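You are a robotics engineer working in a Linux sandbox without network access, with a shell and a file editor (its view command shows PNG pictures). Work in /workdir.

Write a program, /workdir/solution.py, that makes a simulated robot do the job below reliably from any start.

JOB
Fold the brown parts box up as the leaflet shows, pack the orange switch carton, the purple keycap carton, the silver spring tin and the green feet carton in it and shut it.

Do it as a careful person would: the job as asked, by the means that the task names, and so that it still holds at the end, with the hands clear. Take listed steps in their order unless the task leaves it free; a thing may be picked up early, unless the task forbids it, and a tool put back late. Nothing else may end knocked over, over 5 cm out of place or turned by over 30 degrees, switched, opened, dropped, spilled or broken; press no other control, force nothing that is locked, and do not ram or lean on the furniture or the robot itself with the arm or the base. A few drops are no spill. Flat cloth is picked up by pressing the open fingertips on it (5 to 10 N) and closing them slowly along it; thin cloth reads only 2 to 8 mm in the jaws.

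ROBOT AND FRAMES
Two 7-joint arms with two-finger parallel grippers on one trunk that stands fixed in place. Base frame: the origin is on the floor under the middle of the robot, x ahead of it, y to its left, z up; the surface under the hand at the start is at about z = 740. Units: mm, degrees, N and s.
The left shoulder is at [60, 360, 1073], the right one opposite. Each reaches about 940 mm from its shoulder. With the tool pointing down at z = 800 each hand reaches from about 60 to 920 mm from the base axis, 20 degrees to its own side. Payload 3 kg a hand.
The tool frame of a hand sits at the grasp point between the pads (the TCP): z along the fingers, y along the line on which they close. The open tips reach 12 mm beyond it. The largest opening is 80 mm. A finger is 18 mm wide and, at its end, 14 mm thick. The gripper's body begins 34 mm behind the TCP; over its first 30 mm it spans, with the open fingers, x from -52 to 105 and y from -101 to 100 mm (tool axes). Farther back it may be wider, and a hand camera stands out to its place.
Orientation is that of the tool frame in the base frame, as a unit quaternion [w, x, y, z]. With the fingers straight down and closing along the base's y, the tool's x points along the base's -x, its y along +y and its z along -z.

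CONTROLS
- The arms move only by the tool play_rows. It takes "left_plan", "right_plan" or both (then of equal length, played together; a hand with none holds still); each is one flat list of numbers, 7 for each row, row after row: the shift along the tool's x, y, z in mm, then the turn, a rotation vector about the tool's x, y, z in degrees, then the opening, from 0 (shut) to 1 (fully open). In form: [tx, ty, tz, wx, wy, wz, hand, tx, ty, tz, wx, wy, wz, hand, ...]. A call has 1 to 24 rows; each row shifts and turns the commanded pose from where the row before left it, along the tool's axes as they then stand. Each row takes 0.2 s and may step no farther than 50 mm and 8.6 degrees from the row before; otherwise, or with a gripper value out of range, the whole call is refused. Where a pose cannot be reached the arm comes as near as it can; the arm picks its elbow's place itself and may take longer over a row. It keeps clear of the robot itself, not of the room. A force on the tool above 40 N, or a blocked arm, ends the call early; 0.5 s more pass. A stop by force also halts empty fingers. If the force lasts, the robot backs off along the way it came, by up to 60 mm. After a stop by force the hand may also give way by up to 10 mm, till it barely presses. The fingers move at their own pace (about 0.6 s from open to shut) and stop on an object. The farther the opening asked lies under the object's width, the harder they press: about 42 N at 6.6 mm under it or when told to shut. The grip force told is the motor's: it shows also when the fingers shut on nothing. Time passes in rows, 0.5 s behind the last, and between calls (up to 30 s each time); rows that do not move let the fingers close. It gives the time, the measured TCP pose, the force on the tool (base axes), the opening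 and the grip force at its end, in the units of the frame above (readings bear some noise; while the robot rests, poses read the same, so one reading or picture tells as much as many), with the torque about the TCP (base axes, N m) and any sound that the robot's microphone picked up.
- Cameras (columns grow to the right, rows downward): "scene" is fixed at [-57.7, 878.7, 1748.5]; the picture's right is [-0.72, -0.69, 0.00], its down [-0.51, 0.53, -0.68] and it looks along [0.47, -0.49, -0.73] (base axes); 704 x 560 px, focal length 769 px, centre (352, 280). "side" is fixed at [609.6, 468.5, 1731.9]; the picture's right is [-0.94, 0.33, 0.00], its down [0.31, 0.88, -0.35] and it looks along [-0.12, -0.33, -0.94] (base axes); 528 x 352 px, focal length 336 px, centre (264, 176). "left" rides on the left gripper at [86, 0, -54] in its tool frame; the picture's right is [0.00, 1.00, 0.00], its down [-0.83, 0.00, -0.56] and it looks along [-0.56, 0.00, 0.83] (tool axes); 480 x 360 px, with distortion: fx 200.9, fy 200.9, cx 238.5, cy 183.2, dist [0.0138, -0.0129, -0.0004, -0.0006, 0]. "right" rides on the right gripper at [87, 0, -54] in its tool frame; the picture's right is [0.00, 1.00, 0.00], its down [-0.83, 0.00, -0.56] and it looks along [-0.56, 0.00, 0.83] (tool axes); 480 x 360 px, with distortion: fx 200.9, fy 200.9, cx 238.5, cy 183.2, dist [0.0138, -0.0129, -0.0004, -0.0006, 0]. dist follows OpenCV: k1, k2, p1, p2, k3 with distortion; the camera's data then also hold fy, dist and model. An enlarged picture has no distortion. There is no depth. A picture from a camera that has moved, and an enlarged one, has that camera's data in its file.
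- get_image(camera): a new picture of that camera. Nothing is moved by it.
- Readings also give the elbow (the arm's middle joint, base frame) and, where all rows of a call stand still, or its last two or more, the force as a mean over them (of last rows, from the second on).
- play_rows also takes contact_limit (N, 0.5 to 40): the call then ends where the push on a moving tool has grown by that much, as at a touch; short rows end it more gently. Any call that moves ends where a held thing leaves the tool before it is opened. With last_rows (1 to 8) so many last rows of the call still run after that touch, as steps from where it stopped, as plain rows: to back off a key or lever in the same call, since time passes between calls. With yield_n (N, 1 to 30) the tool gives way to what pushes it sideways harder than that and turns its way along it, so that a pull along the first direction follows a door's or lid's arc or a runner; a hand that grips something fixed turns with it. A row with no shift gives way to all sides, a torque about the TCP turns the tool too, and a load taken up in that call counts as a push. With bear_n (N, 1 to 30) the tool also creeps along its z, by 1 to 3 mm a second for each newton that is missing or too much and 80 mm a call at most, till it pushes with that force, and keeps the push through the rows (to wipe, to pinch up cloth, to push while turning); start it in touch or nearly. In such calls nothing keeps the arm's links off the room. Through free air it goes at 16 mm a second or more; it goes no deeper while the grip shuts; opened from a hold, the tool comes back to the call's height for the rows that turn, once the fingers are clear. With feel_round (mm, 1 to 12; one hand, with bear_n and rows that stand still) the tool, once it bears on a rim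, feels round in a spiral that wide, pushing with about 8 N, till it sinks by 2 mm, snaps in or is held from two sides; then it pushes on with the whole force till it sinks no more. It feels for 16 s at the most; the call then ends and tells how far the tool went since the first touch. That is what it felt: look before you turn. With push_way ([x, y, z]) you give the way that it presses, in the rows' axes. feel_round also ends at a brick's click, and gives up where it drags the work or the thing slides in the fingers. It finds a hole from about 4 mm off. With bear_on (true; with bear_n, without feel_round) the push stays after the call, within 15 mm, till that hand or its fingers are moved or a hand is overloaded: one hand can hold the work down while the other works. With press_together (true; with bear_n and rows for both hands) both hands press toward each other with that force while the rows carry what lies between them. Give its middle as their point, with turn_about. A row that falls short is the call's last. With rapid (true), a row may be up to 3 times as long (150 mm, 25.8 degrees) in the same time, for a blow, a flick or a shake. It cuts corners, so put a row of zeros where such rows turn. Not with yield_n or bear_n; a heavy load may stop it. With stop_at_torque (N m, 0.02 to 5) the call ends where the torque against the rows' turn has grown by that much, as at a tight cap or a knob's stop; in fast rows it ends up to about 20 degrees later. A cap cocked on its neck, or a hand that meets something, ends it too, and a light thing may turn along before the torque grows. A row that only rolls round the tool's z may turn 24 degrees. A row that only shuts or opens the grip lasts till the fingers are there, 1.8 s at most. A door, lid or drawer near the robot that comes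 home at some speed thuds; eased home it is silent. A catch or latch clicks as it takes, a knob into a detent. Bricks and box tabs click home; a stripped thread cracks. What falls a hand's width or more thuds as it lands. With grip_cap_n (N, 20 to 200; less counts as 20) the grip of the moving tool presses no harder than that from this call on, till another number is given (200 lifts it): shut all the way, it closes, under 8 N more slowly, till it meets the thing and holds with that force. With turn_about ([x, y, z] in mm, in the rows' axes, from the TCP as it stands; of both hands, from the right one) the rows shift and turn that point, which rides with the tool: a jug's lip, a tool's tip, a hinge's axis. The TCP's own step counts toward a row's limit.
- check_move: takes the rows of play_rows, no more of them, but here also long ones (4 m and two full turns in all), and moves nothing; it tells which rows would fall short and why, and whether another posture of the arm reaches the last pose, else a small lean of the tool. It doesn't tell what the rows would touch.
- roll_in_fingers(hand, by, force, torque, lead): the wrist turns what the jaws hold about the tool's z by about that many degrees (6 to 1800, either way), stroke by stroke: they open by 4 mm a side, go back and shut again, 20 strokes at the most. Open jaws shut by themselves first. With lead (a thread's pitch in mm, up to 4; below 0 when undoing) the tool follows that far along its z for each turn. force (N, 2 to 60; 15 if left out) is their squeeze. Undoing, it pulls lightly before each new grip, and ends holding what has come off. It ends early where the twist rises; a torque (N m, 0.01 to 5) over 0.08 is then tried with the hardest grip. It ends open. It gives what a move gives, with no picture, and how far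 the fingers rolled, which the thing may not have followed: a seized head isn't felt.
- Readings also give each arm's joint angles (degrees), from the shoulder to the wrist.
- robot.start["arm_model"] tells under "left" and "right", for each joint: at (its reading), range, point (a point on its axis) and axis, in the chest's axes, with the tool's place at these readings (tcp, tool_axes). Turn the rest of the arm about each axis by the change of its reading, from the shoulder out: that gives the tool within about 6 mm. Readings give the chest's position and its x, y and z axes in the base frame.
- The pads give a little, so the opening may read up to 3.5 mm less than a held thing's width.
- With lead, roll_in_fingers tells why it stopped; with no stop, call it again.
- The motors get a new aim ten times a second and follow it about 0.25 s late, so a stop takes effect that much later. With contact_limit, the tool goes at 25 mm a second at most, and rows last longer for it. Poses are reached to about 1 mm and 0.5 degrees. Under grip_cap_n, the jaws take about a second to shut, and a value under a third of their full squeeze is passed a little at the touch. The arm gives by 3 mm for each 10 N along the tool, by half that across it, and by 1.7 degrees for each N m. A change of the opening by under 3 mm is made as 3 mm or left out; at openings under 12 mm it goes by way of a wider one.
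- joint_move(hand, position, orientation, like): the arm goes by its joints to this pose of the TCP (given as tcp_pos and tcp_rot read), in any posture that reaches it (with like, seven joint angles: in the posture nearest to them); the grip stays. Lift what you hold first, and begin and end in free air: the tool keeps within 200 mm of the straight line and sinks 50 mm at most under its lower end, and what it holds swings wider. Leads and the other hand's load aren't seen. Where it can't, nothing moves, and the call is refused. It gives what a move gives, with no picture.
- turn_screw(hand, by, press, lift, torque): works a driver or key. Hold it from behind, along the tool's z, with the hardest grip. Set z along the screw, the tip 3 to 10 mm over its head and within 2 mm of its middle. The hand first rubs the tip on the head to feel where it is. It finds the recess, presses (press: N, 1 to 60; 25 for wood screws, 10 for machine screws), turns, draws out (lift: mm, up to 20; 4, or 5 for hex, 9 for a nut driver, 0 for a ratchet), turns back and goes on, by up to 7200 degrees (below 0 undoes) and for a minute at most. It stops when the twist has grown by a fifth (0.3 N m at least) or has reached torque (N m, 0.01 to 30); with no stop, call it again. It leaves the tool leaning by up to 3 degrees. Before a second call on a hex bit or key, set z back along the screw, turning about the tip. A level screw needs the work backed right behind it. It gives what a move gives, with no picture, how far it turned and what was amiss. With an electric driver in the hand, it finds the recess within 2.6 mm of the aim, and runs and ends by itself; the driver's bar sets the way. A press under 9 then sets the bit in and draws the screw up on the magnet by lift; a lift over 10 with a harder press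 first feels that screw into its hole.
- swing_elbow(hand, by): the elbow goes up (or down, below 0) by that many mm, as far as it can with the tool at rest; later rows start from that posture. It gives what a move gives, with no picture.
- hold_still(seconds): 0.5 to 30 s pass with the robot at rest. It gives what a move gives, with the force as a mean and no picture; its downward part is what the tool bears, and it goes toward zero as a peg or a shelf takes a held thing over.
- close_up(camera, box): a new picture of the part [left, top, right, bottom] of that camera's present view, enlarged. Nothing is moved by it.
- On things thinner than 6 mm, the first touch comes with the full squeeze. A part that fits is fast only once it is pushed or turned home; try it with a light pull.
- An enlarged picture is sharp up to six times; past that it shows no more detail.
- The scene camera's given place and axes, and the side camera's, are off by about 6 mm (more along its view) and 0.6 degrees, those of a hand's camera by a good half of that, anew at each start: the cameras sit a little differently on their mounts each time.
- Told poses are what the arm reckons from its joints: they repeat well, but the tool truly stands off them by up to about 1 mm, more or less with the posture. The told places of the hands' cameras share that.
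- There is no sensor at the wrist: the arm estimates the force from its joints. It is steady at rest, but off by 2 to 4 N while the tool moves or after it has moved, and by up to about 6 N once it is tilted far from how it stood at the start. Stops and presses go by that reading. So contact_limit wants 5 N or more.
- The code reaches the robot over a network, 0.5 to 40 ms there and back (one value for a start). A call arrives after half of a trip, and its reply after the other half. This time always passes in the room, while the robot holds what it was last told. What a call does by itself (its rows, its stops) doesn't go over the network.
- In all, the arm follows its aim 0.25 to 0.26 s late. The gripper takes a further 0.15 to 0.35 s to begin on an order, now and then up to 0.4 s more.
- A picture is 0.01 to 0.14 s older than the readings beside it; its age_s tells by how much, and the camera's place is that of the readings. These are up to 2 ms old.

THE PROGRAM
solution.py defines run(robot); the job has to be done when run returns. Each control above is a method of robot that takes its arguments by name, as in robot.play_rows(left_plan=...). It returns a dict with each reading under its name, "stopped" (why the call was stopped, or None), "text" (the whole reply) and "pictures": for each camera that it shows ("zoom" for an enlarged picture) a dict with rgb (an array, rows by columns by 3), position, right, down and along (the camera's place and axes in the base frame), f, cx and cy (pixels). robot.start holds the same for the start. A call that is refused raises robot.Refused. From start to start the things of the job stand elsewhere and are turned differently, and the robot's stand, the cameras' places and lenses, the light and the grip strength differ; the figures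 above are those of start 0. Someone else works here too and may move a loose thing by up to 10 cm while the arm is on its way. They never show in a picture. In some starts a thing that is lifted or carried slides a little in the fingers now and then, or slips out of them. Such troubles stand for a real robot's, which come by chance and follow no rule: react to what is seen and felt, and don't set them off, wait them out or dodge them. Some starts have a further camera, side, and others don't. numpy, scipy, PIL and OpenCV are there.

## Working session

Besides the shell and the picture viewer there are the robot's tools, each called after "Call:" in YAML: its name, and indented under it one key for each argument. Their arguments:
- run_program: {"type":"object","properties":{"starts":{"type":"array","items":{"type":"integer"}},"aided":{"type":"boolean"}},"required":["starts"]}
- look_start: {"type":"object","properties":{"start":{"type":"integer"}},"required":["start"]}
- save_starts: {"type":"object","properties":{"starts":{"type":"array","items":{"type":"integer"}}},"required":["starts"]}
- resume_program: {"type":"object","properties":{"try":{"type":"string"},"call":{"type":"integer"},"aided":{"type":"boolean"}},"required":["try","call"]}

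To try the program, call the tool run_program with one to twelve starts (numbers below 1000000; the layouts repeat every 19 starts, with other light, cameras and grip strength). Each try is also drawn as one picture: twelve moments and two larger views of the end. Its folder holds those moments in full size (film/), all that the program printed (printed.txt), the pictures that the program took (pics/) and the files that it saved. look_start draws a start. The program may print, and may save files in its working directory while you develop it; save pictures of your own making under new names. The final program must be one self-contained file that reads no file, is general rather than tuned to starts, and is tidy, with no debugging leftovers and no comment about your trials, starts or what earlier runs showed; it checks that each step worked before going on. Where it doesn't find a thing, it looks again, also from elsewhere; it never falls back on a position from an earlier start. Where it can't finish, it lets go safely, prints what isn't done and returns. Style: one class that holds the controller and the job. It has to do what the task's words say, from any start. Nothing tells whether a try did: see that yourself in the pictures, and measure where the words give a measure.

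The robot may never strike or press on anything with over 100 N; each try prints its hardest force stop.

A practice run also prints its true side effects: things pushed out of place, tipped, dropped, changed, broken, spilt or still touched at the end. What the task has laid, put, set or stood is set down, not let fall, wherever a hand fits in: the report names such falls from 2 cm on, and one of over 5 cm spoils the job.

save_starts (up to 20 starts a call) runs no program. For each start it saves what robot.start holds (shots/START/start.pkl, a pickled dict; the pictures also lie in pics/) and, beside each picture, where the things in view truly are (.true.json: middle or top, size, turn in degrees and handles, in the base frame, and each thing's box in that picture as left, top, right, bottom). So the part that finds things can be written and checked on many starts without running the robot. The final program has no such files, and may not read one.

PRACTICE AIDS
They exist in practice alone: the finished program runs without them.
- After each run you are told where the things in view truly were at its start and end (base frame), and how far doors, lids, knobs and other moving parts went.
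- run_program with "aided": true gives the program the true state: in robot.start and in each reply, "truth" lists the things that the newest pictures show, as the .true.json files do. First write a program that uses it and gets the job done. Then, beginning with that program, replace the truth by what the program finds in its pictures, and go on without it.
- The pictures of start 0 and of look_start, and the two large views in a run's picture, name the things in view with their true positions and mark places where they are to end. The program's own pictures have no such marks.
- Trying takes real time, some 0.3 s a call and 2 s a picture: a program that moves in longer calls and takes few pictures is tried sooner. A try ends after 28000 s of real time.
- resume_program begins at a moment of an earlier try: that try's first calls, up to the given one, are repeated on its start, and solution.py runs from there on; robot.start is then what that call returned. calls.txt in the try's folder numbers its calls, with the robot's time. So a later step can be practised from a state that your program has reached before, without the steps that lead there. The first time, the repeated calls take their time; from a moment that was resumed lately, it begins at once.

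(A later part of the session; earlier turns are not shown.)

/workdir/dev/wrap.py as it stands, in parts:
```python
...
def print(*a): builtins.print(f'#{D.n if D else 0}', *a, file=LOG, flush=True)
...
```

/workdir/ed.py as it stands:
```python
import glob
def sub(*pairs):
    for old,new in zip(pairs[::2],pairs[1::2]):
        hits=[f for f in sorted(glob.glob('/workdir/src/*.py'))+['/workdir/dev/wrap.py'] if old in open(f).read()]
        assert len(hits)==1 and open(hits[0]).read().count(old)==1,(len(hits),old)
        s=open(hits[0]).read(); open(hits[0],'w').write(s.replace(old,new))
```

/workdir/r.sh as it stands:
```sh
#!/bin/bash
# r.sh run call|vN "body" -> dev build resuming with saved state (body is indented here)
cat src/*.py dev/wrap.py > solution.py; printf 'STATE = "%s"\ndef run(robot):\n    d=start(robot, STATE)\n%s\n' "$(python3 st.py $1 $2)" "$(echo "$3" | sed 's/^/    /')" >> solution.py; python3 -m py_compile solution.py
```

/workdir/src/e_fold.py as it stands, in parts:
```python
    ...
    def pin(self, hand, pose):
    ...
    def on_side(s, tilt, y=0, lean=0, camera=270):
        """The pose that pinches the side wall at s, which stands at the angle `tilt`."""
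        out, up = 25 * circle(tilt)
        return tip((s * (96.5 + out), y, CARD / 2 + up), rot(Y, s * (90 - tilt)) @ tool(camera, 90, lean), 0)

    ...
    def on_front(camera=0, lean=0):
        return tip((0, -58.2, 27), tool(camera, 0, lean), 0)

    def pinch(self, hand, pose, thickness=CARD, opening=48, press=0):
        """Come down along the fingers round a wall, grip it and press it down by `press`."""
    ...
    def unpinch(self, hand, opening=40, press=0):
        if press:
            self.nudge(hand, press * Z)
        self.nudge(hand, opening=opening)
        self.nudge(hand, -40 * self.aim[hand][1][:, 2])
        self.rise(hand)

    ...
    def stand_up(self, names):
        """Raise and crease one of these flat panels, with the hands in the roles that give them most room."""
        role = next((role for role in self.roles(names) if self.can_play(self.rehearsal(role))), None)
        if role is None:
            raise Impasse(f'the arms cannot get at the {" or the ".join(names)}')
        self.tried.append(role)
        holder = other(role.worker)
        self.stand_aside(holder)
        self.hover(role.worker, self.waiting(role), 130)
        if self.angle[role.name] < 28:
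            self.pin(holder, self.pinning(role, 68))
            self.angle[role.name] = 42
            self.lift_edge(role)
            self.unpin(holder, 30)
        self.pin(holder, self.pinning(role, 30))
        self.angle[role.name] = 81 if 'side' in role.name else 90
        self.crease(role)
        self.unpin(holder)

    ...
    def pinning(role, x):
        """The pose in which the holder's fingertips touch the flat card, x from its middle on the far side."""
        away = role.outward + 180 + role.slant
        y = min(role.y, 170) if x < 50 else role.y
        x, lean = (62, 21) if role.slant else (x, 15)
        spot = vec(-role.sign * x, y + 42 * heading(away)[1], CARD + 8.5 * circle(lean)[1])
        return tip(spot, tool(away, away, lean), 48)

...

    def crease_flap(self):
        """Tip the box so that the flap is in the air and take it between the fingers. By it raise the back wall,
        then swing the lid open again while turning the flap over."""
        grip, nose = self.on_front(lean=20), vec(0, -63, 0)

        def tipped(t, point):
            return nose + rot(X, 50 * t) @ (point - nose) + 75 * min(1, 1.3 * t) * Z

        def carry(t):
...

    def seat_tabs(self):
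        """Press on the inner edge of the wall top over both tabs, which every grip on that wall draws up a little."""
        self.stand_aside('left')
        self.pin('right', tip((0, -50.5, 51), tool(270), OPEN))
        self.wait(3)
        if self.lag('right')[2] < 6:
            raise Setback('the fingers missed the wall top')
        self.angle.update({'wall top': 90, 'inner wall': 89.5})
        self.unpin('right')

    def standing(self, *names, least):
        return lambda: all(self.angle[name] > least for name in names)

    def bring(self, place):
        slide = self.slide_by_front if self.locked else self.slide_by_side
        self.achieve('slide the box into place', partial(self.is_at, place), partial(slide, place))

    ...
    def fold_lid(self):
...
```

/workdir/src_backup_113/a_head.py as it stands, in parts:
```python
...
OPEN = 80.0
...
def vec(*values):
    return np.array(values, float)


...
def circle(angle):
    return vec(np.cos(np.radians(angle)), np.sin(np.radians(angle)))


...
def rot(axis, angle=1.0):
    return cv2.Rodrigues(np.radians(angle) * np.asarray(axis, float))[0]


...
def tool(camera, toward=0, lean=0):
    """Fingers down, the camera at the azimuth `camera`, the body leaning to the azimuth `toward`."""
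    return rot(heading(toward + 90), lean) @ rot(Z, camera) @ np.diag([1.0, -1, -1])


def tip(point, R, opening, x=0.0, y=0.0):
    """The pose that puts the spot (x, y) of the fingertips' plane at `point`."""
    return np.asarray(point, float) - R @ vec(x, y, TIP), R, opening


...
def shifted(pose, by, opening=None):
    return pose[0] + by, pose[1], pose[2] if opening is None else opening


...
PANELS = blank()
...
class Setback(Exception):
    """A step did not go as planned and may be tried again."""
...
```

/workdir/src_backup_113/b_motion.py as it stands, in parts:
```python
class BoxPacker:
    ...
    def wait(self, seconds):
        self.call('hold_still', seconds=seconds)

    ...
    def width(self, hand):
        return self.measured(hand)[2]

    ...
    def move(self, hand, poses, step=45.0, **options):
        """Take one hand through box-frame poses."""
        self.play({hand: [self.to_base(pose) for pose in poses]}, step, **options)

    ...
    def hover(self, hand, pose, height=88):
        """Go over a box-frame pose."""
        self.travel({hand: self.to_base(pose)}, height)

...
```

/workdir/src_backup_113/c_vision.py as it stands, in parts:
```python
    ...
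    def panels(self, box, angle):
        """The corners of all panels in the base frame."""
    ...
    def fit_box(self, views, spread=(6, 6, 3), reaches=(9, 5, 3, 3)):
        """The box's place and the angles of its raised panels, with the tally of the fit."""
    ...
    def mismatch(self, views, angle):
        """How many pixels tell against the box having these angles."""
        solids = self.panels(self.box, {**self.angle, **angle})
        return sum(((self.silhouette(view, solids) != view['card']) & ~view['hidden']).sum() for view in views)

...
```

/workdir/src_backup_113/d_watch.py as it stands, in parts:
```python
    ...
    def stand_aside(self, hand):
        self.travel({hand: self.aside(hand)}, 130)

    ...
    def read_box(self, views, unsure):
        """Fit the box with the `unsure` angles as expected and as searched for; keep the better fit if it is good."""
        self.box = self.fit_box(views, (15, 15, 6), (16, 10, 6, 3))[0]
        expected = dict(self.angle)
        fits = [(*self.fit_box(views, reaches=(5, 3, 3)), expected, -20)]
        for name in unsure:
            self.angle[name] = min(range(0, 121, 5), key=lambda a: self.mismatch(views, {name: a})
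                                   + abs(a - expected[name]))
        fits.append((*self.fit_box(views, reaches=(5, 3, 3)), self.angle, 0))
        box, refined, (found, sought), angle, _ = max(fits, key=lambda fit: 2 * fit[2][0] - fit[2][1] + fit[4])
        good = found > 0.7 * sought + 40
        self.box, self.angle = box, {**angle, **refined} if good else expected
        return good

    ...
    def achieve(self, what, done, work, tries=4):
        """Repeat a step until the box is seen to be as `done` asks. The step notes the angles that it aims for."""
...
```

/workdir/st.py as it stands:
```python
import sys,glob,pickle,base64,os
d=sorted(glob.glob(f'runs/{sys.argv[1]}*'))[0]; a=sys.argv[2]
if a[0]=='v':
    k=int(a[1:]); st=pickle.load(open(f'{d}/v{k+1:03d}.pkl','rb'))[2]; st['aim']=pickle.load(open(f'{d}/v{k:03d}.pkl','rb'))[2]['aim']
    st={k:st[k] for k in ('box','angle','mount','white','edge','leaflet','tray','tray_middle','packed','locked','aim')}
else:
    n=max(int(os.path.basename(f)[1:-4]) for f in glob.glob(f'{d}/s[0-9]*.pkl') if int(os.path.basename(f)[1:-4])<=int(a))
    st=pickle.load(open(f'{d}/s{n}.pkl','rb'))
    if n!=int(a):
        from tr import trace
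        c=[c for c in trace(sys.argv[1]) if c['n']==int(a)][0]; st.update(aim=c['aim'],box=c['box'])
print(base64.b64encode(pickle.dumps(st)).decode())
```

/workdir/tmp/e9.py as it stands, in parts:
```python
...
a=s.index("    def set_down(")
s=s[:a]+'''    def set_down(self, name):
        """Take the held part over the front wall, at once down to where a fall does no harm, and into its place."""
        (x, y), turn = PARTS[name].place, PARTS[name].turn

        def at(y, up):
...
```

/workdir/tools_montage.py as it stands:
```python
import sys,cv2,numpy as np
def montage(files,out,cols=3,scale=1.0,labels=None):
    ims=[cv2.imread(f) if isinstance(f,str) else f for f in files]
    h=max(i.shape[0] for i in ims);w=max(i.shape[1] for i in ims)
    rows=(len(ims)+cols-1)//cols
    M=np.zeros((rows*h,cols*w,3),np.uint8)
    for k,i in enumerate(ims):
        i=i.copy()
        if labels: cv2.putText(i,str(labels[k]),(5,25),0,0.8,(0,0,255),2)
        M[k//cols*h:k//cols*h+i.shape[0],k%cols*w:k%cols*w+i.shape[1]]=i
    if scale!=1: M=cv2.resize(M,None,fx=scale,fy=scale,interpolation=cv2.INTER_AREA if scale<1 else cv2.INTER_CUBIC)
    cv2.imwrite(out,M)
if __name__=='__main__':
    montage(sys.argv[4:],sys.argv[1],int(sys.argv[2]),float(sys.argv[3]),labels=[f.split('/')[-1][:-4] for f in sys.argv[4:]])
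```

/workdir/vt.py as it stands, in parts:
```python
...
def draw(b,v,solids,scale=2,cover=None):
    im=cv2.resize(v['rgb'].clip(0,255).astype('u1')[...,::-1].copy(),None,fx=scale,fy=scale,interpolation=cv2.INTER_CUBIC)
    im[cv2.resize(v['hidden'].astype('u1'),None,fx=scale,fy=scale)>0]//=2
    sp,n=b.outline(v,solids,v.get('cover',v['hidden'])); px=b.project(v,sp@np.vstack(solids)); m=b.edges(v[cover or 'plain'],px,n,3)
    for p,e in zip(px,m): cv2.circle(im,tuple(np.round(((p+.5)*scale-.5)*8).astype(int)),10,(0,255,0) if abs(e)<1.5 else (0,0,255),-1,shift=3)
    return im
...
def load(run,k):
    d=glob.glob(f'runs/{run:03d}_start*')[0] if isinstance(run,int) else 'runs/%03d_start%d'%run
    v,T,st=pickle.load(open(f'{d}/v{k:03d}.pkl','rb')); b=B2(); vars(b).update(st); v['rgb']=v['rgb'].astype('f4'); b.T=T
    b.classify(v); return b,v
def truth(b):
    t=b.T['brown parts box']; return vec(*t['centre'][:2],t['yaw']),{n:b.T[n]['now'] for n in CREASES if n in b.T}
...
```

```bash
cd /workdir; diff -r src src_backup_113 | head -80
```

```text
diff -r src/e_fold.py src_backup_113/e_fold.py
43,44c43,44
<     def on_front(camera=0, lean=0):
<         return tip((0, -58.2, 27), tool(camera, 0, lean), 0)
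---
>     def on_front(camera=0):
>         return tip((0, -58.2, 27), tool(camera), 0)
352,354c352,353
<         """Tip the box so that the flap is in the air and take it between the fingers. By it raise the back wall,
<         then swing the lid open again while turning the flap over."""
<         grip, nose = self.on_front(lean=20), vec(0, -63, 0)
---
>         """Tip the box so that the flap is in the air, take it between the fingers and turn it over."""
>         grip, nose = self.on_front(), vec(0, -63, 0)
383d381
<         self.move('left', [bite(0, a, 90) for a in np.linspace(66, 90, 7)])
385c383
<         self.move('left', [bite(0, a, np.interp(a, [8, 25], [115, 90])) for a in np.linspace(86, 8, 21)])
---
>         self.move('left', [bite(0, a, np.interp(a, [8, 25], [115, 90])) for a in np.linspace(58, 8, 14)])
401,402c399,401
<     def standing(self, *names, least):
<         return lambda: all(self.angle[name] > least for name in names)
---
>     def fold(self):
>         def standing(*names, least):
>             return lambda: all(self.angle[name] > least for name in names)
404,406c403,404
<     def bring(self, place):
<         slide = self.slide_by_front if self.locked else self.slide_by_side
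<         self.achieve('slide the box into place', partial(self.is_at, place), partial(slide, place))
---
>         def bring(place, slide):
>             self.achieve('slide the box into place', lambda: self.is_at(place), lambda: slide(place))
408d405
<     def fold_walls(self):
414,415c411,412
<             self.bring(place)
<             self.achieve(f'raise the {name}', self.standing(name, least=70), partial(self.stand_up, [name]))
---
>             bring(place, self.slide_by_side)
>             self.achieve(f'raise the {name}', standing(name, least=70), lambda: self.stand_up([name]))
417,421c414,418
<             self.bring(place)
<             self.achieve(f'fold the {side} ears in', self.standing(f'{side} front ear', f'{side} back ear', least=64),
<                          partial(self.fold_ears, side))
<         self.achieve('start the front wall', self.standing('front wall', least=22), self.start_front_wall)
<         self.bring(place)
---
>             bring(place, self.slide_by_side)
>             self.achieve(f'fold the {side} ears in', standing(f'{side} front ear', f'{side} back ear', least=64),
>                          lambda: self.fold_ears(side))
>         self.achieve('start the front wall', standing('front wall', least=22), self.start_front_wall)
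>         bring(place, self.slide_by_side)
423,425d419
< 
<     def fold_lid(self):
<         across = vec(max(500, self.edge + 140), max(150, self.tray + 135), -25)
427,431c421,425
<             self.bring(vec(max(455, self.edge + 85), max(180, self.tray + 175), -90))
<             self.achieve(f'raise the {name}', self.standing(name, least=84), partial(self.stand_up, [name]))
<         self.bring(across)
<         self.achieve('crease the flap', self.standing('lid flap', least=40), self.crease_flap)
<         self.achieve('seat the tabs', self.standing('wall top', least=85), self.seat_tabs)
---
>             bring(vec(max(455, self.edge + 85), max(180, self.tray + 175), -90), self.slide_by_front)
>             self.achieve(f'raise the {name}', standing(name, least=84), lambda: self.stand_up([name]))
>         bring(vec(max(500, self.edge + 140), max(150, self.tray + 135), -25), self.slide_by_front)
>         self.achieve('crease the flap', standing('lid flap', least=40), self.crease_flap)
>         self.achieve('seat the tabs', standing('wall top', least=85), self.seat_tabs)
diff -r src/g_shut.py src_backup_113/g_shut.py
71,72c71
<         return [('find the blank', self.survey), ('fold the walls', self.fold_walls),
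<                 ('fold the lid', self.fold_lid),
---
>         return [('find the blank', self.survey), ('fold the box', self.fold),
```

```bash
cd /workdir
python3 - <<'E'
from ed import sub
sub('''    def on_front(camera=0, lean=0):
        return tip((0, -58.2, 27), tool(camera, 0, lean), 0)''','''    def on_front(camera=0):
        return tip((0, -58.2, 27), tool(camera), 0)''')
s=open('src/e_fold.py').read()
i=s.index("    def crease_flap(self):"); j=s.index("    def seat_tabs(self):")
s=s[:i]+'''    def fold_back_wall(self, peak):
        """Tip the box over its back crease by `peak` for a while, bearing down so that the crease stays put."""
        grip = shifted(self.on_side(-1, 89, y=-15, lean=-35), 7 * Z)
        crease = PANELS['back wall'][1]

        def tipped(angle, push=1):
            by = push * np.interp(angle, (10, 40, 80, 90), (0, 4, 4, 2)) * Z
            return crease + rot(X, -angle) @ (grip[0] - crease) - by, rot(X, -angle) @ grip[1], 0

        self.stand_aside('right')
        self.pinch('left', grip)
        self.angle['back wall'] = 0.66 * peak - 10
        self.move('left', [tipped(angle) for angle in np.arange(5, peak + 1, 5)])
        self.wait(4)
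        self.move('left', [tipped(angle, 0) for angle in np.arange(peak - 5, -1, -5)])
        self.unpinch('left')

    def crease_flap(self):
        """Take the flap between the fingers and turn it over, while swinging the lid open by it."""
        def bite(lid, flap, opening=0, back=0):
            crease = vec(-45, 61.5, 1.5) + 161 * vec(0, *circle(lid))
            return tip(crease + (24 + back) * vec(0, *circle(flap)), tool(180, 90, 90 - flap), opening)

        lid = self.angle['back wall'] + 0.7 * self.angle['lid']
        flap = sum(self.angle[name] for name in ('back wall', 'lid', 'lid flap'))
        self.stand_aside('left')
        self.pinch('right', self.on_front(), 10, 40)
        self.hover('left', bite(lid, flap, OPEN, 70), 230)
        self.move('left', [bite(lid, flap, OPEN, back) for back in (70, 0)], 20)
        self.move('left', [bite(lid, flap)])
        if self.width('left') < 0.6:
            raise Setback('the fingers missed the flap')
        self.angle.update({'back wall': 15, 'lid': 0, 'lid flap': 60})
        self.move('left', [bite(*angles) for angles in np.linspace((lid, flap), (8, 110), 16)[1:]])
        self.wait(5)
        self.move('left', [bite(*angles) for angles in np.linspace((8, 110), (16, 78), 7)[1:]])
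        self.unpinch('left')
        self.unpinch('right')

'''+s[j:]
open('src/e_fold.py','w').write(s)
E
./r.sh 114_start3018 255 "verb(('back wall','lid','lid flap'),('scene','left')); globals().update(BOX=1)
with suppress(Impasse):
    d.achieve('fold the back wall', d.standing('back wall', least=35), partial(d.fold_back_wall, 90), 1)
    d.achieve('crease the flap', d.standing('lid flap', least=40), d.crease_flap, 1)"
```

```text
(no output)
```

Call:
resume_program:
  try: "114_start3018"
  call: 255
  aided: true

```text
start 3018: the program ran to its end; ended at 481 s after 41 calls; force stops 0; side effects: none; picture: runs/116_start3018/film.png
truly, at the start (base frame, mm): brown parts box middle [435.0, 203.0, 741.0], turned -80.0 degrees; orange switch carton middle [447.0, -159.0, 754.0], turned 101.0 degrees; brown parts box inside top [436.0, 204.0, 743.0], turned -80.0 degrees; purple keycap carton middle [508.0, -54.0, 753.0], turned 94.0 degrees; silver spring tin middle [522.0, -153.0, 753.0], turned 98.0 degrees; green feet carton middle [432.0, -60.0, 753.0], turned 104.0 degrees; brown parts box left lid wing middle [584.0, 340.0, 741.0], turned to 0.0 degrees (shut 90.0, open 0.0); brown parts box left back ear middle [499.0, 337.0, 741.0], turned to 0.0 degrees (shut 90.0, open 0.0); brown parts box lid middle [600.0, 231.0, 741.0], turned to -0.0 degrees (shut 90.0, open 0.0); brown parts box back wall middle [520.0, 218.0, 741.0], turned to -0.0 degrees (shut 90.0, open 0.0); brown parts box lid flap middle [675.0, 244.0, 741.0], turned to 0.0 degrees (shut 90.0, open 0.0); brown parts box left side middle [415.0, 323.0, 741.0], turned to 0.0 degrees (shut 90.0, open 0.0); brown parts box right lid wing middle [621.0, 123.0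, 741.0], turned to 0.0 degrees (shut 90.0, open 0.0); brown parts box right back ear middle [539.0, 98.0, 741.0], turned to 0.0 degrees (shut 90.0, open 0.0); brown parts box left front ear middle [328.0, 308.0, 741.0], turned to -0.0 degrees (shut 90.0, open 0.0); brown parts box front wall middle [350.0, 189.0, 741.0], turned to -0.0 degrees (shut 90.0, open 0.0)
truly, at the end (base frame, mm): brown parts box middle [501.0, 151.0, 741.0], turned -25.0 degrees; orange switch carton middle [447.0, -159.0, 754.0], turned 101.0 degrees; brown parts box inside top [502.0, 153.0, 743.0], turned -25.0 degrees; purple keycap carton middle [508.0, -54.0, 753.0], turned 94.0 degrees; silver spring tin middle [522.0, -153.0, 753.0], turned 98.0 degrees; green feet carton middle [432.0, -60.0, 753.0], turned 104.0 degrees; brown parts box lid flap middle [592.0, 349.0, 835.0], turned to 0.0 degrees (shut 90.0, open 0.0); brown parts box left lid wing middle [466.0, 337.0, 797.0], turned to 0.5 degrees (shut 90.0, open 0.0); brown parts box lid middle [565.0, 289.0, 796.0], turned to -0.6 degrees (shut 90.0, open 0.0); brown parts box wall top middle [476.0, 98.0, 791.0], turned to 83.3 degrees (shut 90.0, open 0.0); brown parts box front wall middle [475.0, 95.0, 766.0], turned to 89.4 degrees (shut 90.0, open 0.0); brown parts box inner wall middle [478.0, 101.0, 767.0], turned to 95.8 degrees (shut 90.0, open 0.0); brown parts box right side middle [589.0, 110.0, 766.0], turned to 88.9 degrees (shut 90.0, open 0.0); blue order tray middle [478.0, -109.0, 746.0], turned 98.0 degrees; brown parts box left back ear middle [463.0, 235.0, 767.0], turned to 85.2 degrees (shut 90.0, open 0.0); brown parts box right lid wing middle [665.0, 245.0, 797.0], turned to 0.1 degrees (shut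 90.0, open 0.0)
truly, parts that move: brown parts box left lid wing turns from 90 (shut) to 0 (open) degrees: 0 at the start, 0 to 0.5 on the way, 0.5 at the end; brown parts box left back ear turns from 90 (shut) to 0 (open) degrees: 0 at the start, 0 to 88.4 on the way, 85.2 at the end; brown parts box lid turns from 90 (shut) to 0 (open) degrees: -0 at the start, -0.6 to 0.1 on the way, -0.6 at the end; brown parts box back wall turns from 90 (shut) to 0 (open) degrees: -0 at the start, -0.1 to 74.2 on the way, 31.3 at the end; brown parts box lid flap turns from 90 (shut) to 0 (open) degrees: 0 at the start, 0 to 0 on the way, 0 at the end; brown parts box left side turns from 90 (shut) to 0 (open) degrees: 0 at the start, 0 to 89 on the way, 88.8 at the end; brown parts box right lid wing turns from 90 (shut) to 0 (open) degrees: 0 at the start, 0 to 0.1 on the way, 0.1 at the end; brown parts box right back ear turns from 90 (shut) to 0 (open) degrees: 0 at the start, 0 to 88.3 on the way, 85.1 at the end
```

```bash
cd /workdir; cat runs/116*/log.txt | cut -c1-200; PYTHONPATH=$PYTHONPATH:. python3 tmp/arms4.py 116_
```

```text
#1 r [  79.7 -291.5  218.4] lag [-0.3 -0.   0.9] 80.0 bw=-0.1 lid=0.1 lf=0.0  [501 151 742 -25   0]
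#3 l [-97.4 -35.1  78.2] lag [-0.3  0.3 -0.5] 47.8 bw=-0.1 lid=0.1  [501 151 742 -25   0]
#6 l [-96.9 -15.   33.5] lag [ 0.1 -0.2 -0.4] 47.8 bw=-0.1 lid=0.1  [501 151 742 -25   0]
#7 l [-96.9 -15.   33.5] lag [-0.3  0.2 -0.1] 2.9 bw=0.0 lid=0.0  [500 151 742 -25   0]
#7   pinch l 2.9 [-0.3  0.2 -0.1]
#8 l [-96.9  93.5  76. ] lag [0.6 2.2 6.9] 2.9 bw=74.1 lid=0.0 lf=0.0  [532 216 801 -25  74]
#10 l [-96.9 -15.   33.5] lag [0.2 0.3 0.9] 2.9 bw=33.3 lid=0.1  [501 151 746 -25   4]
#11 l [-96.9 -15.   33.5] lag [ 0.2 -0.2  1. ] 39.8 bw=31.3 lid=-0.6  [501 151 741 -25   0]
#12 l [-97.5 -37.9  66.3] lag [-0.2 -0.  -1.1] 39.8 bw=31.3 lid=-0.6  [501 151 741 -25   0]
#13 l [-97.5 -37.9  78.2] lag [ 0.3 -0.2 -1.4] 39.8 bw=31.3 lid=-0.6  [501 151 741 -25   0]
#15 l [-78.9 214.4 218.4] lag [ 0.2 -0.2 -0.7] 79.8 lid=-0.6 lf=0.0  [501 151 741 -25   0]
#15 r [  78.9 -124.4  218.4] lag [-0.6 -0.   0.3] 80.0 lid=-0.6 lf=0.0  [501 151 741 -25   0]
#19 v4 ftbw [501,151,-25]  fw=89 wt=83 iw=96 bw=-0/31 ls=89 lbe=85 rs=89 rbe=85
```

```bash
cd /workdir; python3 - <<'E'
from ed import sub
sub("self.on_side(-1, 89, y=-15, lean=-35), 7 * Z)","self.on_side(-1, 89, y=36, lean=-35), 7 * Z)")
sub("np.interp(angle, (10, 40, 80, 90), (0, 4, 4, 2)) * Z","np.interp(angle, (3, 15), (0, 5)) * Z")
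E
./r.sh 114_start3018 255 "verb(('back wall','lid','lid flap'),('scene','left')); globals().update(BOX=1)
def mv(hand, poses, *a, **k):
    for i in range(0, len(poses), 3): BoxPacker.move(d, hand, poses[i:i+3], *a, **k)
Dev.move = staticmethod(mv)
with suppress(Impasse):
    d.achieve('fold the back wall', d.standing('back wall', least=30), partial(d.fold_back_wall, 90), 1)
    d.achieve('crease the flap', d.standing('lid flap', least=40), d.crease_flap, 1)"
```

```text
(no output)
```

Call:
resume_program:
  try: "114_start3018"
  call: 255
  aided: true

```text
start 3018: the program ran to its end; ended at 537 s after 164 calls; force stops 0; side effects: none; picture: runs/117_start3018/film.png
truly, at the start (base frame, mm): brown parts box middle [435.0, 203.0, 741.0], turned -80.0 degrees; orange switch carton middle [447.0, -159.0, 754.0], turned 101.0 degrees; brown parts box inside top [436.0, 204.0, 743.0], turned -80.0 degrees; purple keycap carton middle [508.0, -54.0, 753.0], turned 94.0 degrees; silver spring tin middle [522.0, -153.0, 753.0], turned 98.0 degrees; green feet carton middle [432.0, -60.0, 753.0], turned 104.0 degrees; brown parts box left lid wing middle [584.0, 340.0, 741.0], turned to 0.0 degrees (shut 90.0, open 0.0); brown parts box left back ear middle [499.0, 337.0, 741.0], turned to 0.0 degrees (shut 90.0, open 0.0); brown parts box lid middle [600.0, 231.0, 741.0], turned to -0.0 degrees (shut 90.0, open 0.0); brown parts box back wall middle [520.0, 218.0, 741.0], turned to -0.0 degrees (shut 90.0, open 0.0); brown parts box lid flap middle [675.0, 244.0, 741.0], turned to 0.0 degrees (shut 90.0, open 0.0); brown parts box left side middle [415.0, 323.0, 741.0], turned to 0.0 degrees (shut 90.0, open 0.0); brown parts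 box right lid wing middle [621.0, 123.0, 741.0], turned to 0.0 degrees (shut 90.0, open 0.0); brown parts box right back ear middle [539.0, 98.0, 741.0], turned to 0.0 degrees (shut 90.0, open 0.0); brown parts box left front ear middle [328.0, 308.0, 741.0], turned to -0.0 degrees (shut 90.0, open 0.0); brown parts box front wall middle [350.0, 189.0, 741.0], turned to -0.0 degrees (shut 90.0, open 0.0)
truly, at the end (base frame, mm): brown parts box middle [497.0, 149.0, 741.0], turned -25.0 degrees; orange switch carton middle [447.0, -159.0, 754.0], turned 101.0 degrees; brown parts box inside top [498.0, 151.0, 743.0], turned -25.0 degrees; purple keycap carton middle [508.0, -54.0, 753.0], turned 94.0 degrees; silver spring tin middle [522.0, -153.0, 753.0], turned 98.0 degrees; green feet carton middle [432.0, -60.0, 753.0], turned 104.0 degrees; brown parts box lid flap middle [591.0, 351.0, 807.0], turned to 57.9 degrees (shut 90.0, open 0.0); brown parts box left lid wing middle [467.0, 345.0, 772.0], turned to 0.5 degrees (shut 90.0, open 0.0); brown parts box wall top middle [473.0, 96.0, 791.0], turned to 82.5 degrees (shut 90.0, open 0.0); brown parts box lid middle [566.0, 297.0, 771.0], turned to 0.1 degrees (shut 90.0, open 0.0); brown parts box front wall middle [471.0, 93.0, 766.0], turned to 89.4 degrees (shut 90.0, open 0.0); brown parts box inner wall middle [474.0, 99.0, 767.0], turned to 96.6 degrees (shut 90.0, open 0.0); brown parts box right side middle [585.0, 108.0, 766.0], turned to 88.9 degrees (shut 90.0, open 0.0); blue order tray middle [478.0, -109.0, 746.0], turned 98.0 degrees; brown parts box left back ear middle [460.0, 233.0, 766.0], turned to 85.2 degrees (shut 90.0, open 0.0); brown parts box back wall middle [533.0, 226.0,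 748.0], turned to 16.4 degrees (shut 90.0, open 0.0)
truly, parts that move: brown parts box left lid wing turns from 90 (shut) to 0 (open) degrees: 0 at the start, 0 to 0.5 on the way, 0.5 at the end; brown parts box left back ear turns from 90 (shut) to 0 (open) degrees: 0 at the start, 0 to 89.1 on the way, 85.2 at the end; brown parts box lid turns from 90 (shut) to 0 (open) degrees: -0 at the start, -0.3 to 2.7 on the way, 0.1 at the end; brown parts box back wall turns from 90 (shut) to 0 (open) degrees: -0 at the start, -0.1 to 83.3 on the way, 16.4 at the end; brown parts box lid flap turns from 90 (shut) to 0 (open) degrees: 0 at the start, -0.3 to 101.5 on the way, 57.9 at the end; brown parts box left side turns from 90 (shut) to 0 (open) degrees: 0 at the start, 0 to 89.2 on the way, 89 at the end; brown parts box right lid wing turns from 90 (shut) to 0 (open) degrees: 0 at the start, 0 to 0.1 on the way, 0.1 at the end; brown parts box right back ear turns from 90 (shut) to 0 (open) degrees: 0 at the start, 0 to 89.1 on the way, 85.1 at the end
```

```bash
cd /workdir; cat runs/117*/log.txt | cut -c1-200; PYTHONPATH=$PYTHONPATH:. python3 tmp/arms4.py 117_
```

```text
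#1 r [  79.7 -291.5  218.4] lag [-0.3 -0.   0.9] 80.0 bw=-0.1 lid=0.1 lf=0.0  [501 151 742 -25   0]
#3 l [-97.4  15.9  78.2] lag [-0.4  1.1 -0.4] 47.8 bw=-0.1 lid=0.1  [501 151 742 -25   0]
#6 l [-96.9  36.   33.5] lag [ 0.5  0.1 -0.5] 47.8 bw=-0.1 lid=0.1  [501 151 742 -25   0]
#7 l [-96.9  36.   33.5] lag [ 0.5  0.2 -0.3] 2.9 bw=0.0 lid=0.0  [501 151 742 -25   0]
#7   pinch l 2.9 [ 0.5  0.2 -0.3]
#8 l [-96.9  45.2  34. ] lag [ 0.3 -0.9  2. ] 2.9 bw=9.4 lid=0.0  [503 155 752 -25   9]
#9 l [-96.9  55.4  37. ] lag [ 0.2 -0.1  0.8] 2.9 bw=15.9 lid=0.2  [506 163 759 -25  16]
#10 l [-96.9  66.1  37.2] lag [ 0.8 -0.1  3.4] 2.9 bw=29.6 lid=0.2  [510 171 772 -25  29]
#11 l [-96.9  76.5  34.6] lag [0.5 0.3 6.2] 2.9 bw=44.5 lid=0.2  [515 180 784 -25  44]
#12 l [-96.9  85.8  29.4] lag [0.7 3.1 5.8] 2.9 bw=62.1 lid=-0.1  [521 194 796 -25  62]
#13 l [-96.9  93.5  22. ] lag [0.2 3.4 4.2] 2.9 bw=82.9 lid=-0.1  [529 211 802 -24  83]
#15 l [-96.9  85.8  34.4] lag [-1.   0.  -0.4] 2.9 bw=65.0 lid=2.7  [519 193 801 -25  68]
#16 l [-96.9  76.5  39.6] lag [-0.7 -0.1 -0.2] 2.9 bw=50.1 lid=1.9  [513 179 794 -25  53]
#17 l [-96.9  66.1  42.2] lag [-1.3  0.2  0.1] 2.9 bw=38.1 lid=0.4  [507 168 785 -25  38]
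#18 l [-96.9  55.4  42. ] lag [-1.3 -0.4 -0.7] 2.9 bw=37.7 lid=0.3  [503 159 772 -25  23]
#19 l [-96.9  45.2  39. ] lag [-1.4  0.   0.3] 2.9 bw=37.6 lid=0.3  [500 153 757 -25   7]
#20 l [-96.9  36.   33.5] lag [-1.4 -0.6  1. ] 2.9 bw=37.7 lid=0.3  [498 148 745 -25   3]
#21 l [-96.9  36.   33.5] lag [-1.6 -0.7 -0. ] 39.8 bw=36.6 lid=-0.3  [498 148 741 -25   0]
#22 l [-97.5  13.1  66.3] lag [-2.4  0.1 -0.2] 39.8 bw=36.6 lid=-0.3  [498 148 741 -25   0]
#23 l [-97.5  13.1  78.2] lag [-1.9 -0.2 -0.2] 39.8 bw=36.6 lid=-0.3  [498 148 741 -25   0]
#25 l [-78.9 214.4 218.4] lag [-1.4 -0.6 -0.4] 79.8 lid=-0.3 lf=0.1  [498 148 741 -25   0]
#25 r [  78.9 -124.4  218.4] lag [-0.4  0.1  0.7] 80.0 lid=-0.3 lf=0.1  [498 148 741 -25   0]
#28 l [-79.  214.4 218.4] lag [-2.  -0.3 -0.6] 79.8 lid=-0.3 lf=0.1  [498 148 741 -25   0]
#28 r [  79.  -124.4  218.4] lag [-0.3  0.6  0.2] 80.0 lid=-0.3 lf=0.1  [498 148 741 -25   0]
#31 l [-80.8 225.5 218.4] lag [-1.9 -0.8  0.2] 79.8 lid=-0.3 lf=0.1  [498 148 741 -25   0]
#31 r [  77.  -113.4  218.4] lag [-0.4 -0.6  0.8] 80.0 lid=-0.3 lf=0.1  [498 148 741 -25   0]
#34 l [-75.7  73.2 218.4] lag [-2.  -0.3 -0.6] 79.8 bw=36.6 lid=-0.3 lf=0.1  [498 148 741 -25   0]
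#34 r [  82.  -265.7  218.4] lag [-0.3  0.5  0.3] 80.0 bw=36.6 lid=-0.3 lf=0.1  [498 148 741 -25   0]
#38 v10 ftbw [498,148,-25]  fw=89 wt=83 iw=96 bw=37 ls=89 lfe=90 lbe=85 rs=89 rbe=85
#39 l [-228.   377.7  218.4] lag [-0.1 -0.2  0.2] 79.8 lid=-0.3 lf=0.1  [498 148 741 -25   0]
#40 r [  0.  -58.2  76. ] lag [ 0.4  0.  -0.1] 40.0 bw=36.6 lid=-0.3  [498 148 741 -25   0]
#43 r [  0.  -58.2  27. ] lag [-0.4 -0.2  0.3] 40.0 bw=36.6 lid=-0.3  [498 148 741 -25   0]
#44 r [  0.  -58.2  27. ] lag [0.3 0.7 0. ] 9.4 bw=36.6 lid=-0.3  [498 149 742 -25   0]
#44   pinch r 9.4 [0.3 0.7 0. ]
#45 l [-45.  265.9 222.8] lag [-0.3  0.5  0.5] 79.8 bw=36.6 lf=0.1  [497 149 742 -25   0]
#46 l [-45.  209.8 112.1] lag [-0.5  0.6  0. ] 79.8 lid=-0.3 lf=0.1  [497 149 742 -25   0]
#47 l [-45.  209.8 112.1] lag [-0.6  0.7  0. ] 2.9 lid=-0.3 lf=-0.3  [497 149 742 -25   0]
#48 l [-45.  214.5 103.1] lag [-0.7  0.6  0.8] 2.9 lid=1.5 lf=17.8  [497 149 742 -25   0]
#49 l [-45.  216.9  92. ] lag [-0.4  0.8  1.1] 2.9 lid=1.5 lf=38.6  [497 149 742 -25   0]
#50 l [-45.  217.2  78.9] lag [-0.9  0.6  0.7] 2.9 lid=1.5 lf=59.6  [497 148 742 -25   0]
#51 l [-45.  215.7  63.6] lag [-1.2  1.1  0.3] 2.9 lid=0.7 lf=80.5  [497 148 742 -25   0]
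#52 l [-45.  212.7  46.5] lag [-1.   1.3  0.3] 2.9 lid=0.6 lf=101.4  [497 148 742 -25   0]
#54 l [-45.  217.3  58.9] lag [-1.1  0.2  0.5] 2.6 lid=0.4 lf=82.3  [497 148 742 -25   0]
#55 l [-45.  221.3  69.4] lag [-0.5  0.3  0.2] 2.6 lid=0.3 lf=62.5  [497 148 742 -25   0]
#56 l [-45.  221.3  69.4] lag [-0.6  0.2  0.1] 39.5 lid=0.2 lf=57.9  [497 149 742 -25   0]
#57 l [-45.  229.6 108.5] lag [-0.9  0.5  0.2] 39.5 lid=0.1 lf=57.9  [497 149 742 -25   0]
#58 l [-45.  229.6 108.5] lag [-0.8  0.2  0.1] 39.5 lid=0.1 lf=57.9  [497 149 742 -25   0]
#59 r [  0.  -58.2  27. ] lag [-0.1  0.3  0.3] 40.3 lid=0.1 lf=57.9  [497 149 741 -25   0]
#60 r [  0.  -58.2  67. ] lag [ 0.2 -0.1 -0.8] 40.3 lid=0.1 lf=57.9  [497 149 741 -25   0]
#61 r [  0.  -58.2  76. ] lag [ 0.1 -0.3 -0.6] 40.3 lid=0.1 lf=57.9  [497 149 741 -25   0]
#62 l [-78.8 214.5 218.4] lag [-0.3  0.3 -0.4] 79.6 lid=0.1 lf=57.9  [497 149 741 -25   0]
#62 r [  78.8 -124.5  218.4] lag [0.5 0.5 0.4] 80.0 lid=0.1 lf=57.9  [497 149 741 -25   0]
#66 v14 ctf [497,149,-25]  bw=16 lf=58/53 rfe=90
```

```bash
cd /workdir; cat vt.py; ls runs/117_start3018/*.pkl
```

```text
"""offline vision test helpers"""
import json,glob,pickle,numpy as np,cv2,time
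np.set_printoptions(precision=1,suppress=True,linewidth=200)
exec(''.join(open(f).read() for f in sorted(glob.glob('src/*.py'))))
class Fake:
    class Refused(Exception): pass
    def __init__(s,st): s.start=st
    def get_image(s,camera): return s.start
def draw(b,v,solids,scale=2,cover=None):
    im=cv2.resize(v['rgb'].clip(0,255).astype('u1')[...,::-1].copy(),None,fx=scale,fy=scale,interpolation=cv2.INTER_CUBIC)
    im[cv2.resize(v['hidden'].astype('u1'),None,fx=scale,fy=scale)>0]//=2
    sp,n=b.outline(v,solids,v.get('cover',v['hidden'])); px=b.project(v,sp@np.vstack(solids)); m=b.edges(v[cover or 'plain'],px,n,3)
    for p,e in zip(px,m): cv2.circle(im,tuple(np.round(((p+.5)*scale-.5)*8).astype(int)),10,(0,255,0) if abs(e)<1.5 else (0,0,255),-1,shift=3)
    return im
from tools_montage import montage
class B2(BoxPacker):
    def __init__(s): pass
def load(run,k):
    d=glob.glob(f'runs/{run:03d}_start*')[0] if isinstance(run,int) else 'runs/%03d_start%d'%run
    v,T,st=pickle.load(open(f'{d}/v{k:03d}.pkl','rb')); b=B2(); vars(b).update(st); v['rgb']=v['rgb'].astype('f4'); b.T=T
    b.classify(v); return b,v
def truth(b):
    t=b.T['brown parts box']; return vec(*t['centre'][:2],t['yaw']),{n:b.T[n]['now'] for n in CREASES if n in b.T}
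def show(run,ks,cols=2,sc=.75,fit=True):
    ims=[]
    for k in ks:
        b,v=load(run,k)
        if fit: b.box,a,t=b.fit_box([v],(1,1,.3),(5,3,3)); b.angle.update(a)
        ims.append(draw(b,v,b.panels(b.box,b.angle)))
    montage(ims,'tmp/a.png',cols,sc,list(ks))
def crop_part(b,v,solid,sc=5,r=42):
    c=b.project(v,solid.mean(0)).round().astype(int); P=100
    a=draw(b,v,[solid],sc,'ground'); a=cv2.copyMakeBorder(a,*[P*sc]*4,0)[(c[1]+P-r)*sc:(c[1]+P+r)*sc,(c[0]+P-r)*sc:(c[0]+P+r)*sc]
    g=cv2.resize((255*v['ground']).clip(0,255).astype('u1'),None,fx=sc,fy=sc,interpolation=0); g=cv2.copyMakeBorder(g,*[P*sc]*4,0)[(c[1]+P-r)*sc:(c[1]+P+r)*sc,(c[0]+P-r)*sc:(c[0]+P+r)*sc]
    return np.hstack([a,cv2.cvtColor(g,cv2.COLOR_GRAY2BGR)])
_fit=BoxPacker.fit
def fit(s,*a,**k):
    r=_fit(s,*a,**k); s.last_fit=r[0]; return r
BoxPacker.fit=fit
runs/117_start3018/s38.pkl
runs/117_start3018/s66.pkl
runs/117_start3018/trace.pkl
runs/117_start3018/v001.pkl
runs/117_start3018/v002.pkl
runs/117_start3018/v003.pkl
runs/117_start3018/v004.pkl
runs/117_start3018/v005.pkl
runs/117_start3018/v006.pkl
runs/117_start3018/v007.pkl
runs/117_start3018/v008.pkl
runs/117_start3018/v009.pkl
runs/117_start3018/v010.pkl
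runs/117_start3018/v011.pkl
runs/117_start3018/v012.pkl
runs/117_start3018/v013.pkl
runs/117_start3018/v014.pkl
```

```bash
cd /workdir; cat > tmp/q1.py <<'E'
from vt import *
ims=[]
for k in (3,4,9,10):
    b,v=load(117,k); box,a=truth(b); b.box=box; b.angle.update({'back wall':36.6})
    print(k,b.fit_box([v],(1,1,.3),(5,3,3))[2])
    ims.append(draw(b,v,b.panels(b.box,b.angle)))
montage(ims,'tmp/a.png',2,.75,[3,4,9,10])
b,v3=load(117,3); v4=load(117,4)[1]
print(b.angle['back wall'],b.box)
print(b.read_box([v3,v4],['back wall']),b.box,{k:round(x) for k,x in b.angle.items()})
E
PYTHONPATH=$PYTHONPATH:. python3 tmp/q1.py
```

```text
3 [322 363]
4 [318 358]
9 [249 256]
10 [305 341]
49.400000000000006 [500.7 151.  -25. ]
False [497.9 148.6 -24.9] {'front wall': 90, 'wall top': 80, 'inner wall': 99, 'back wall': 49, 'lid': 0, 'lid flap': 0, 'left side': 89, 'left front ear': 90, 'left back ear': 87, 'left lid wing': 0, 'right side': 89, 'right front ear': 90, 'right back ear': 86, 'right lid wing': 0}
```

View /workdir/tmp/a.png

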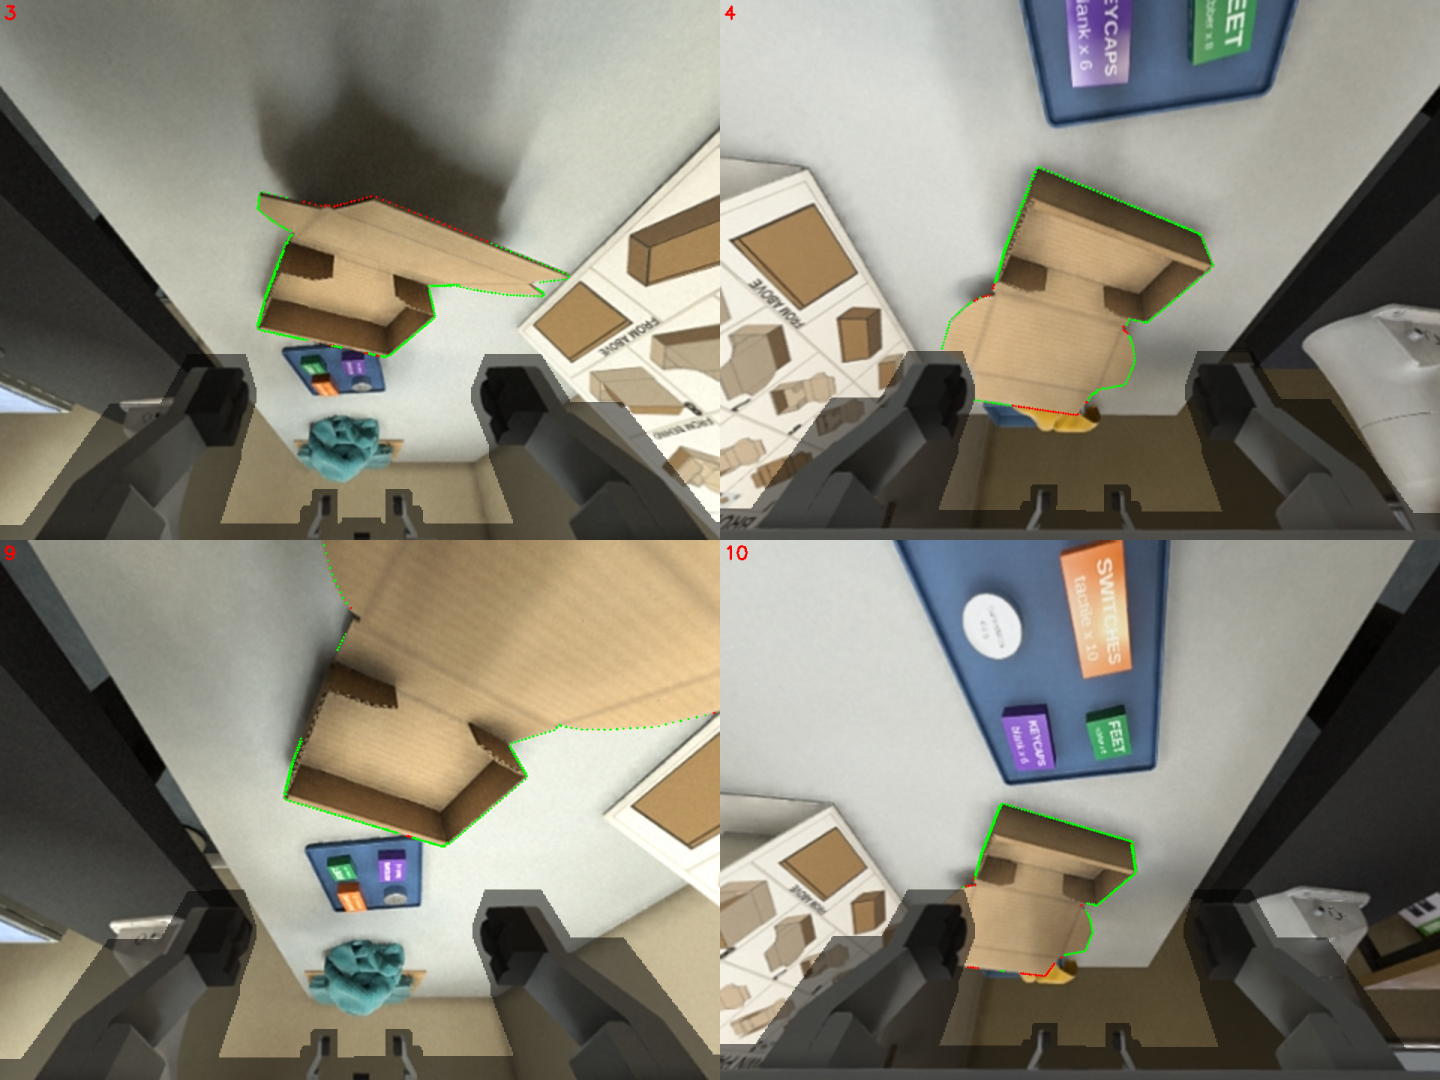

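```bash
cd /workdir; cat > tmp/q2.py <<'E'
from vt import *
b,v3=load(117,3); v4=load(117,4)[1]; V=[v3,v4]
b.box=b.fit_box(V,(15,15,6),(16,10,6,3))[0]; print(b.box)
print([(a,int(b.mismatch([v3],{'back wall':a})),int(b.mismatch([v4],{'back wall':a}))) for a in range(0,121,5)])
for a in (25,30,35,40,45,49):
  for R in ((5,3,3),(14,8,5,3)):
    b.angle['back wall']=a; r=b.fit_box(V,reaches=R); print(a,R,round(r[1]['back wall'],1),r[2])
E
PYTHONPATH=$PYTHONPATH:. python3 tmp/q2.py
```

```text
[498.  148.7 -25. ]
[(0, 26764, 23061), (5, 26372, 22413), (10, 25668, 21734), (15, 24706, 21021), (20, 23403, 20304), (25, 22459, 19584), (30, 23392, 18906), (35, 24414, 18248), (40, 27384, 18308), (45, 30816, 18752), (50, 32235, 18887), (55, 33143, 18727), (60, 33947, 18519), (65, 35617, 18270), (70, 37085, 18132), (75, 38746, 18031), (80, 40062, 18009), (85, 40714, 18222), (90, 40965, 18592), (95, 40825, 19132), (100, 40454, 19960), (105, 39986, 20878), (110, 39524, 22046), (115, 39043, 23225), (120, 38594, 24220)]
25 (5, 3, 3) 34.2 [520 749]
25 (14, 8, 5, 3) 36.6 [654 737]
30 (5, 3, 3) 36.6 [639 731]
30 (14, 8, 5, 3) 36.6 [654 738]
35 (5, 3, 3) 36.6 [653 736]
35 (14, 8, 5, 3) 36.6 [653 737]
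40 (5, 3, 3) 36.6 [653 737]
40 (14, 8, 5, 3) 36.6 [652 736]
45 (5, 3, 3) 40.3 [509 718]
45 (14, 8, 5, 3) 36.6 [649 736]
49 (5, 3, 3) 47.9 [503 819]
49 (14, 8, 5, 3) 47.6 [526 867]
```

```bash
cd /workdir; python3 - <<'E'
from ed import sub
sub("np.interp(angle, (3, 15), (0, 5)) * Z","np.interp(angle, (3, 20), (0, 7)) * Z")
sub("self.angle['back wall'] = 0.66 * peak - 10","self.angle['back wall'] = 0.55 * peak - 10")
sub("fits.append((*self.fit_box(views, reaches=(5, 3, 3)), self.angle, 0))","fits.append((*self.fit_box(views, reaches=(12, 7, 4, 3)), self.angle, 0))")
s=open('src/e_fold.py').read()
i=s.index("    def fold_lid(self):")
s=s[:i]+'''    def fold_lid(self):
        across = vec(max(500, self.edge + 140), max(150, self.tray + 135), -25)
        self.bring(across)
        self.achieve('fold the back wall', self.standing('back wall', least=30), partial(self.fold_back_wall, 95))
        self.achieve('fold the flap', self.standing('lid flap', least=40), self.crease_flap)
        for name in ('left lid wing', 'right lid wing'):
            self.bring(vec(max(455, self.edge + 85), max(180, self.tray + 175), -90))
            self.achieve(f'raise the {name}', self.standing(name, least=84), partial(self.stand_up, [name]))
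        self.bring(across)
        self.achieve('lift the lid off the table', self.standing('back wall', least=12),
                     partial(self.fold_back_wall, 55))
        self.achieve('seat the tabs', self.standing('wall top', least=85), self.seat_tabs)
'''
open('src/e_fold.py','w').write(s)
sub("self.pin(holder, self.pinning(role, 68))","self.pin(holder, self.pinning(role, 68))")
sub("        y = min(role.y, 170) if x < 50 else role.y\n","        y = min(role.y, 170)\n")
E
./r.sh 114_start3018 255 "with suppress(Impasse):
    d.fold_lid()"
```

```text
(no output)
```

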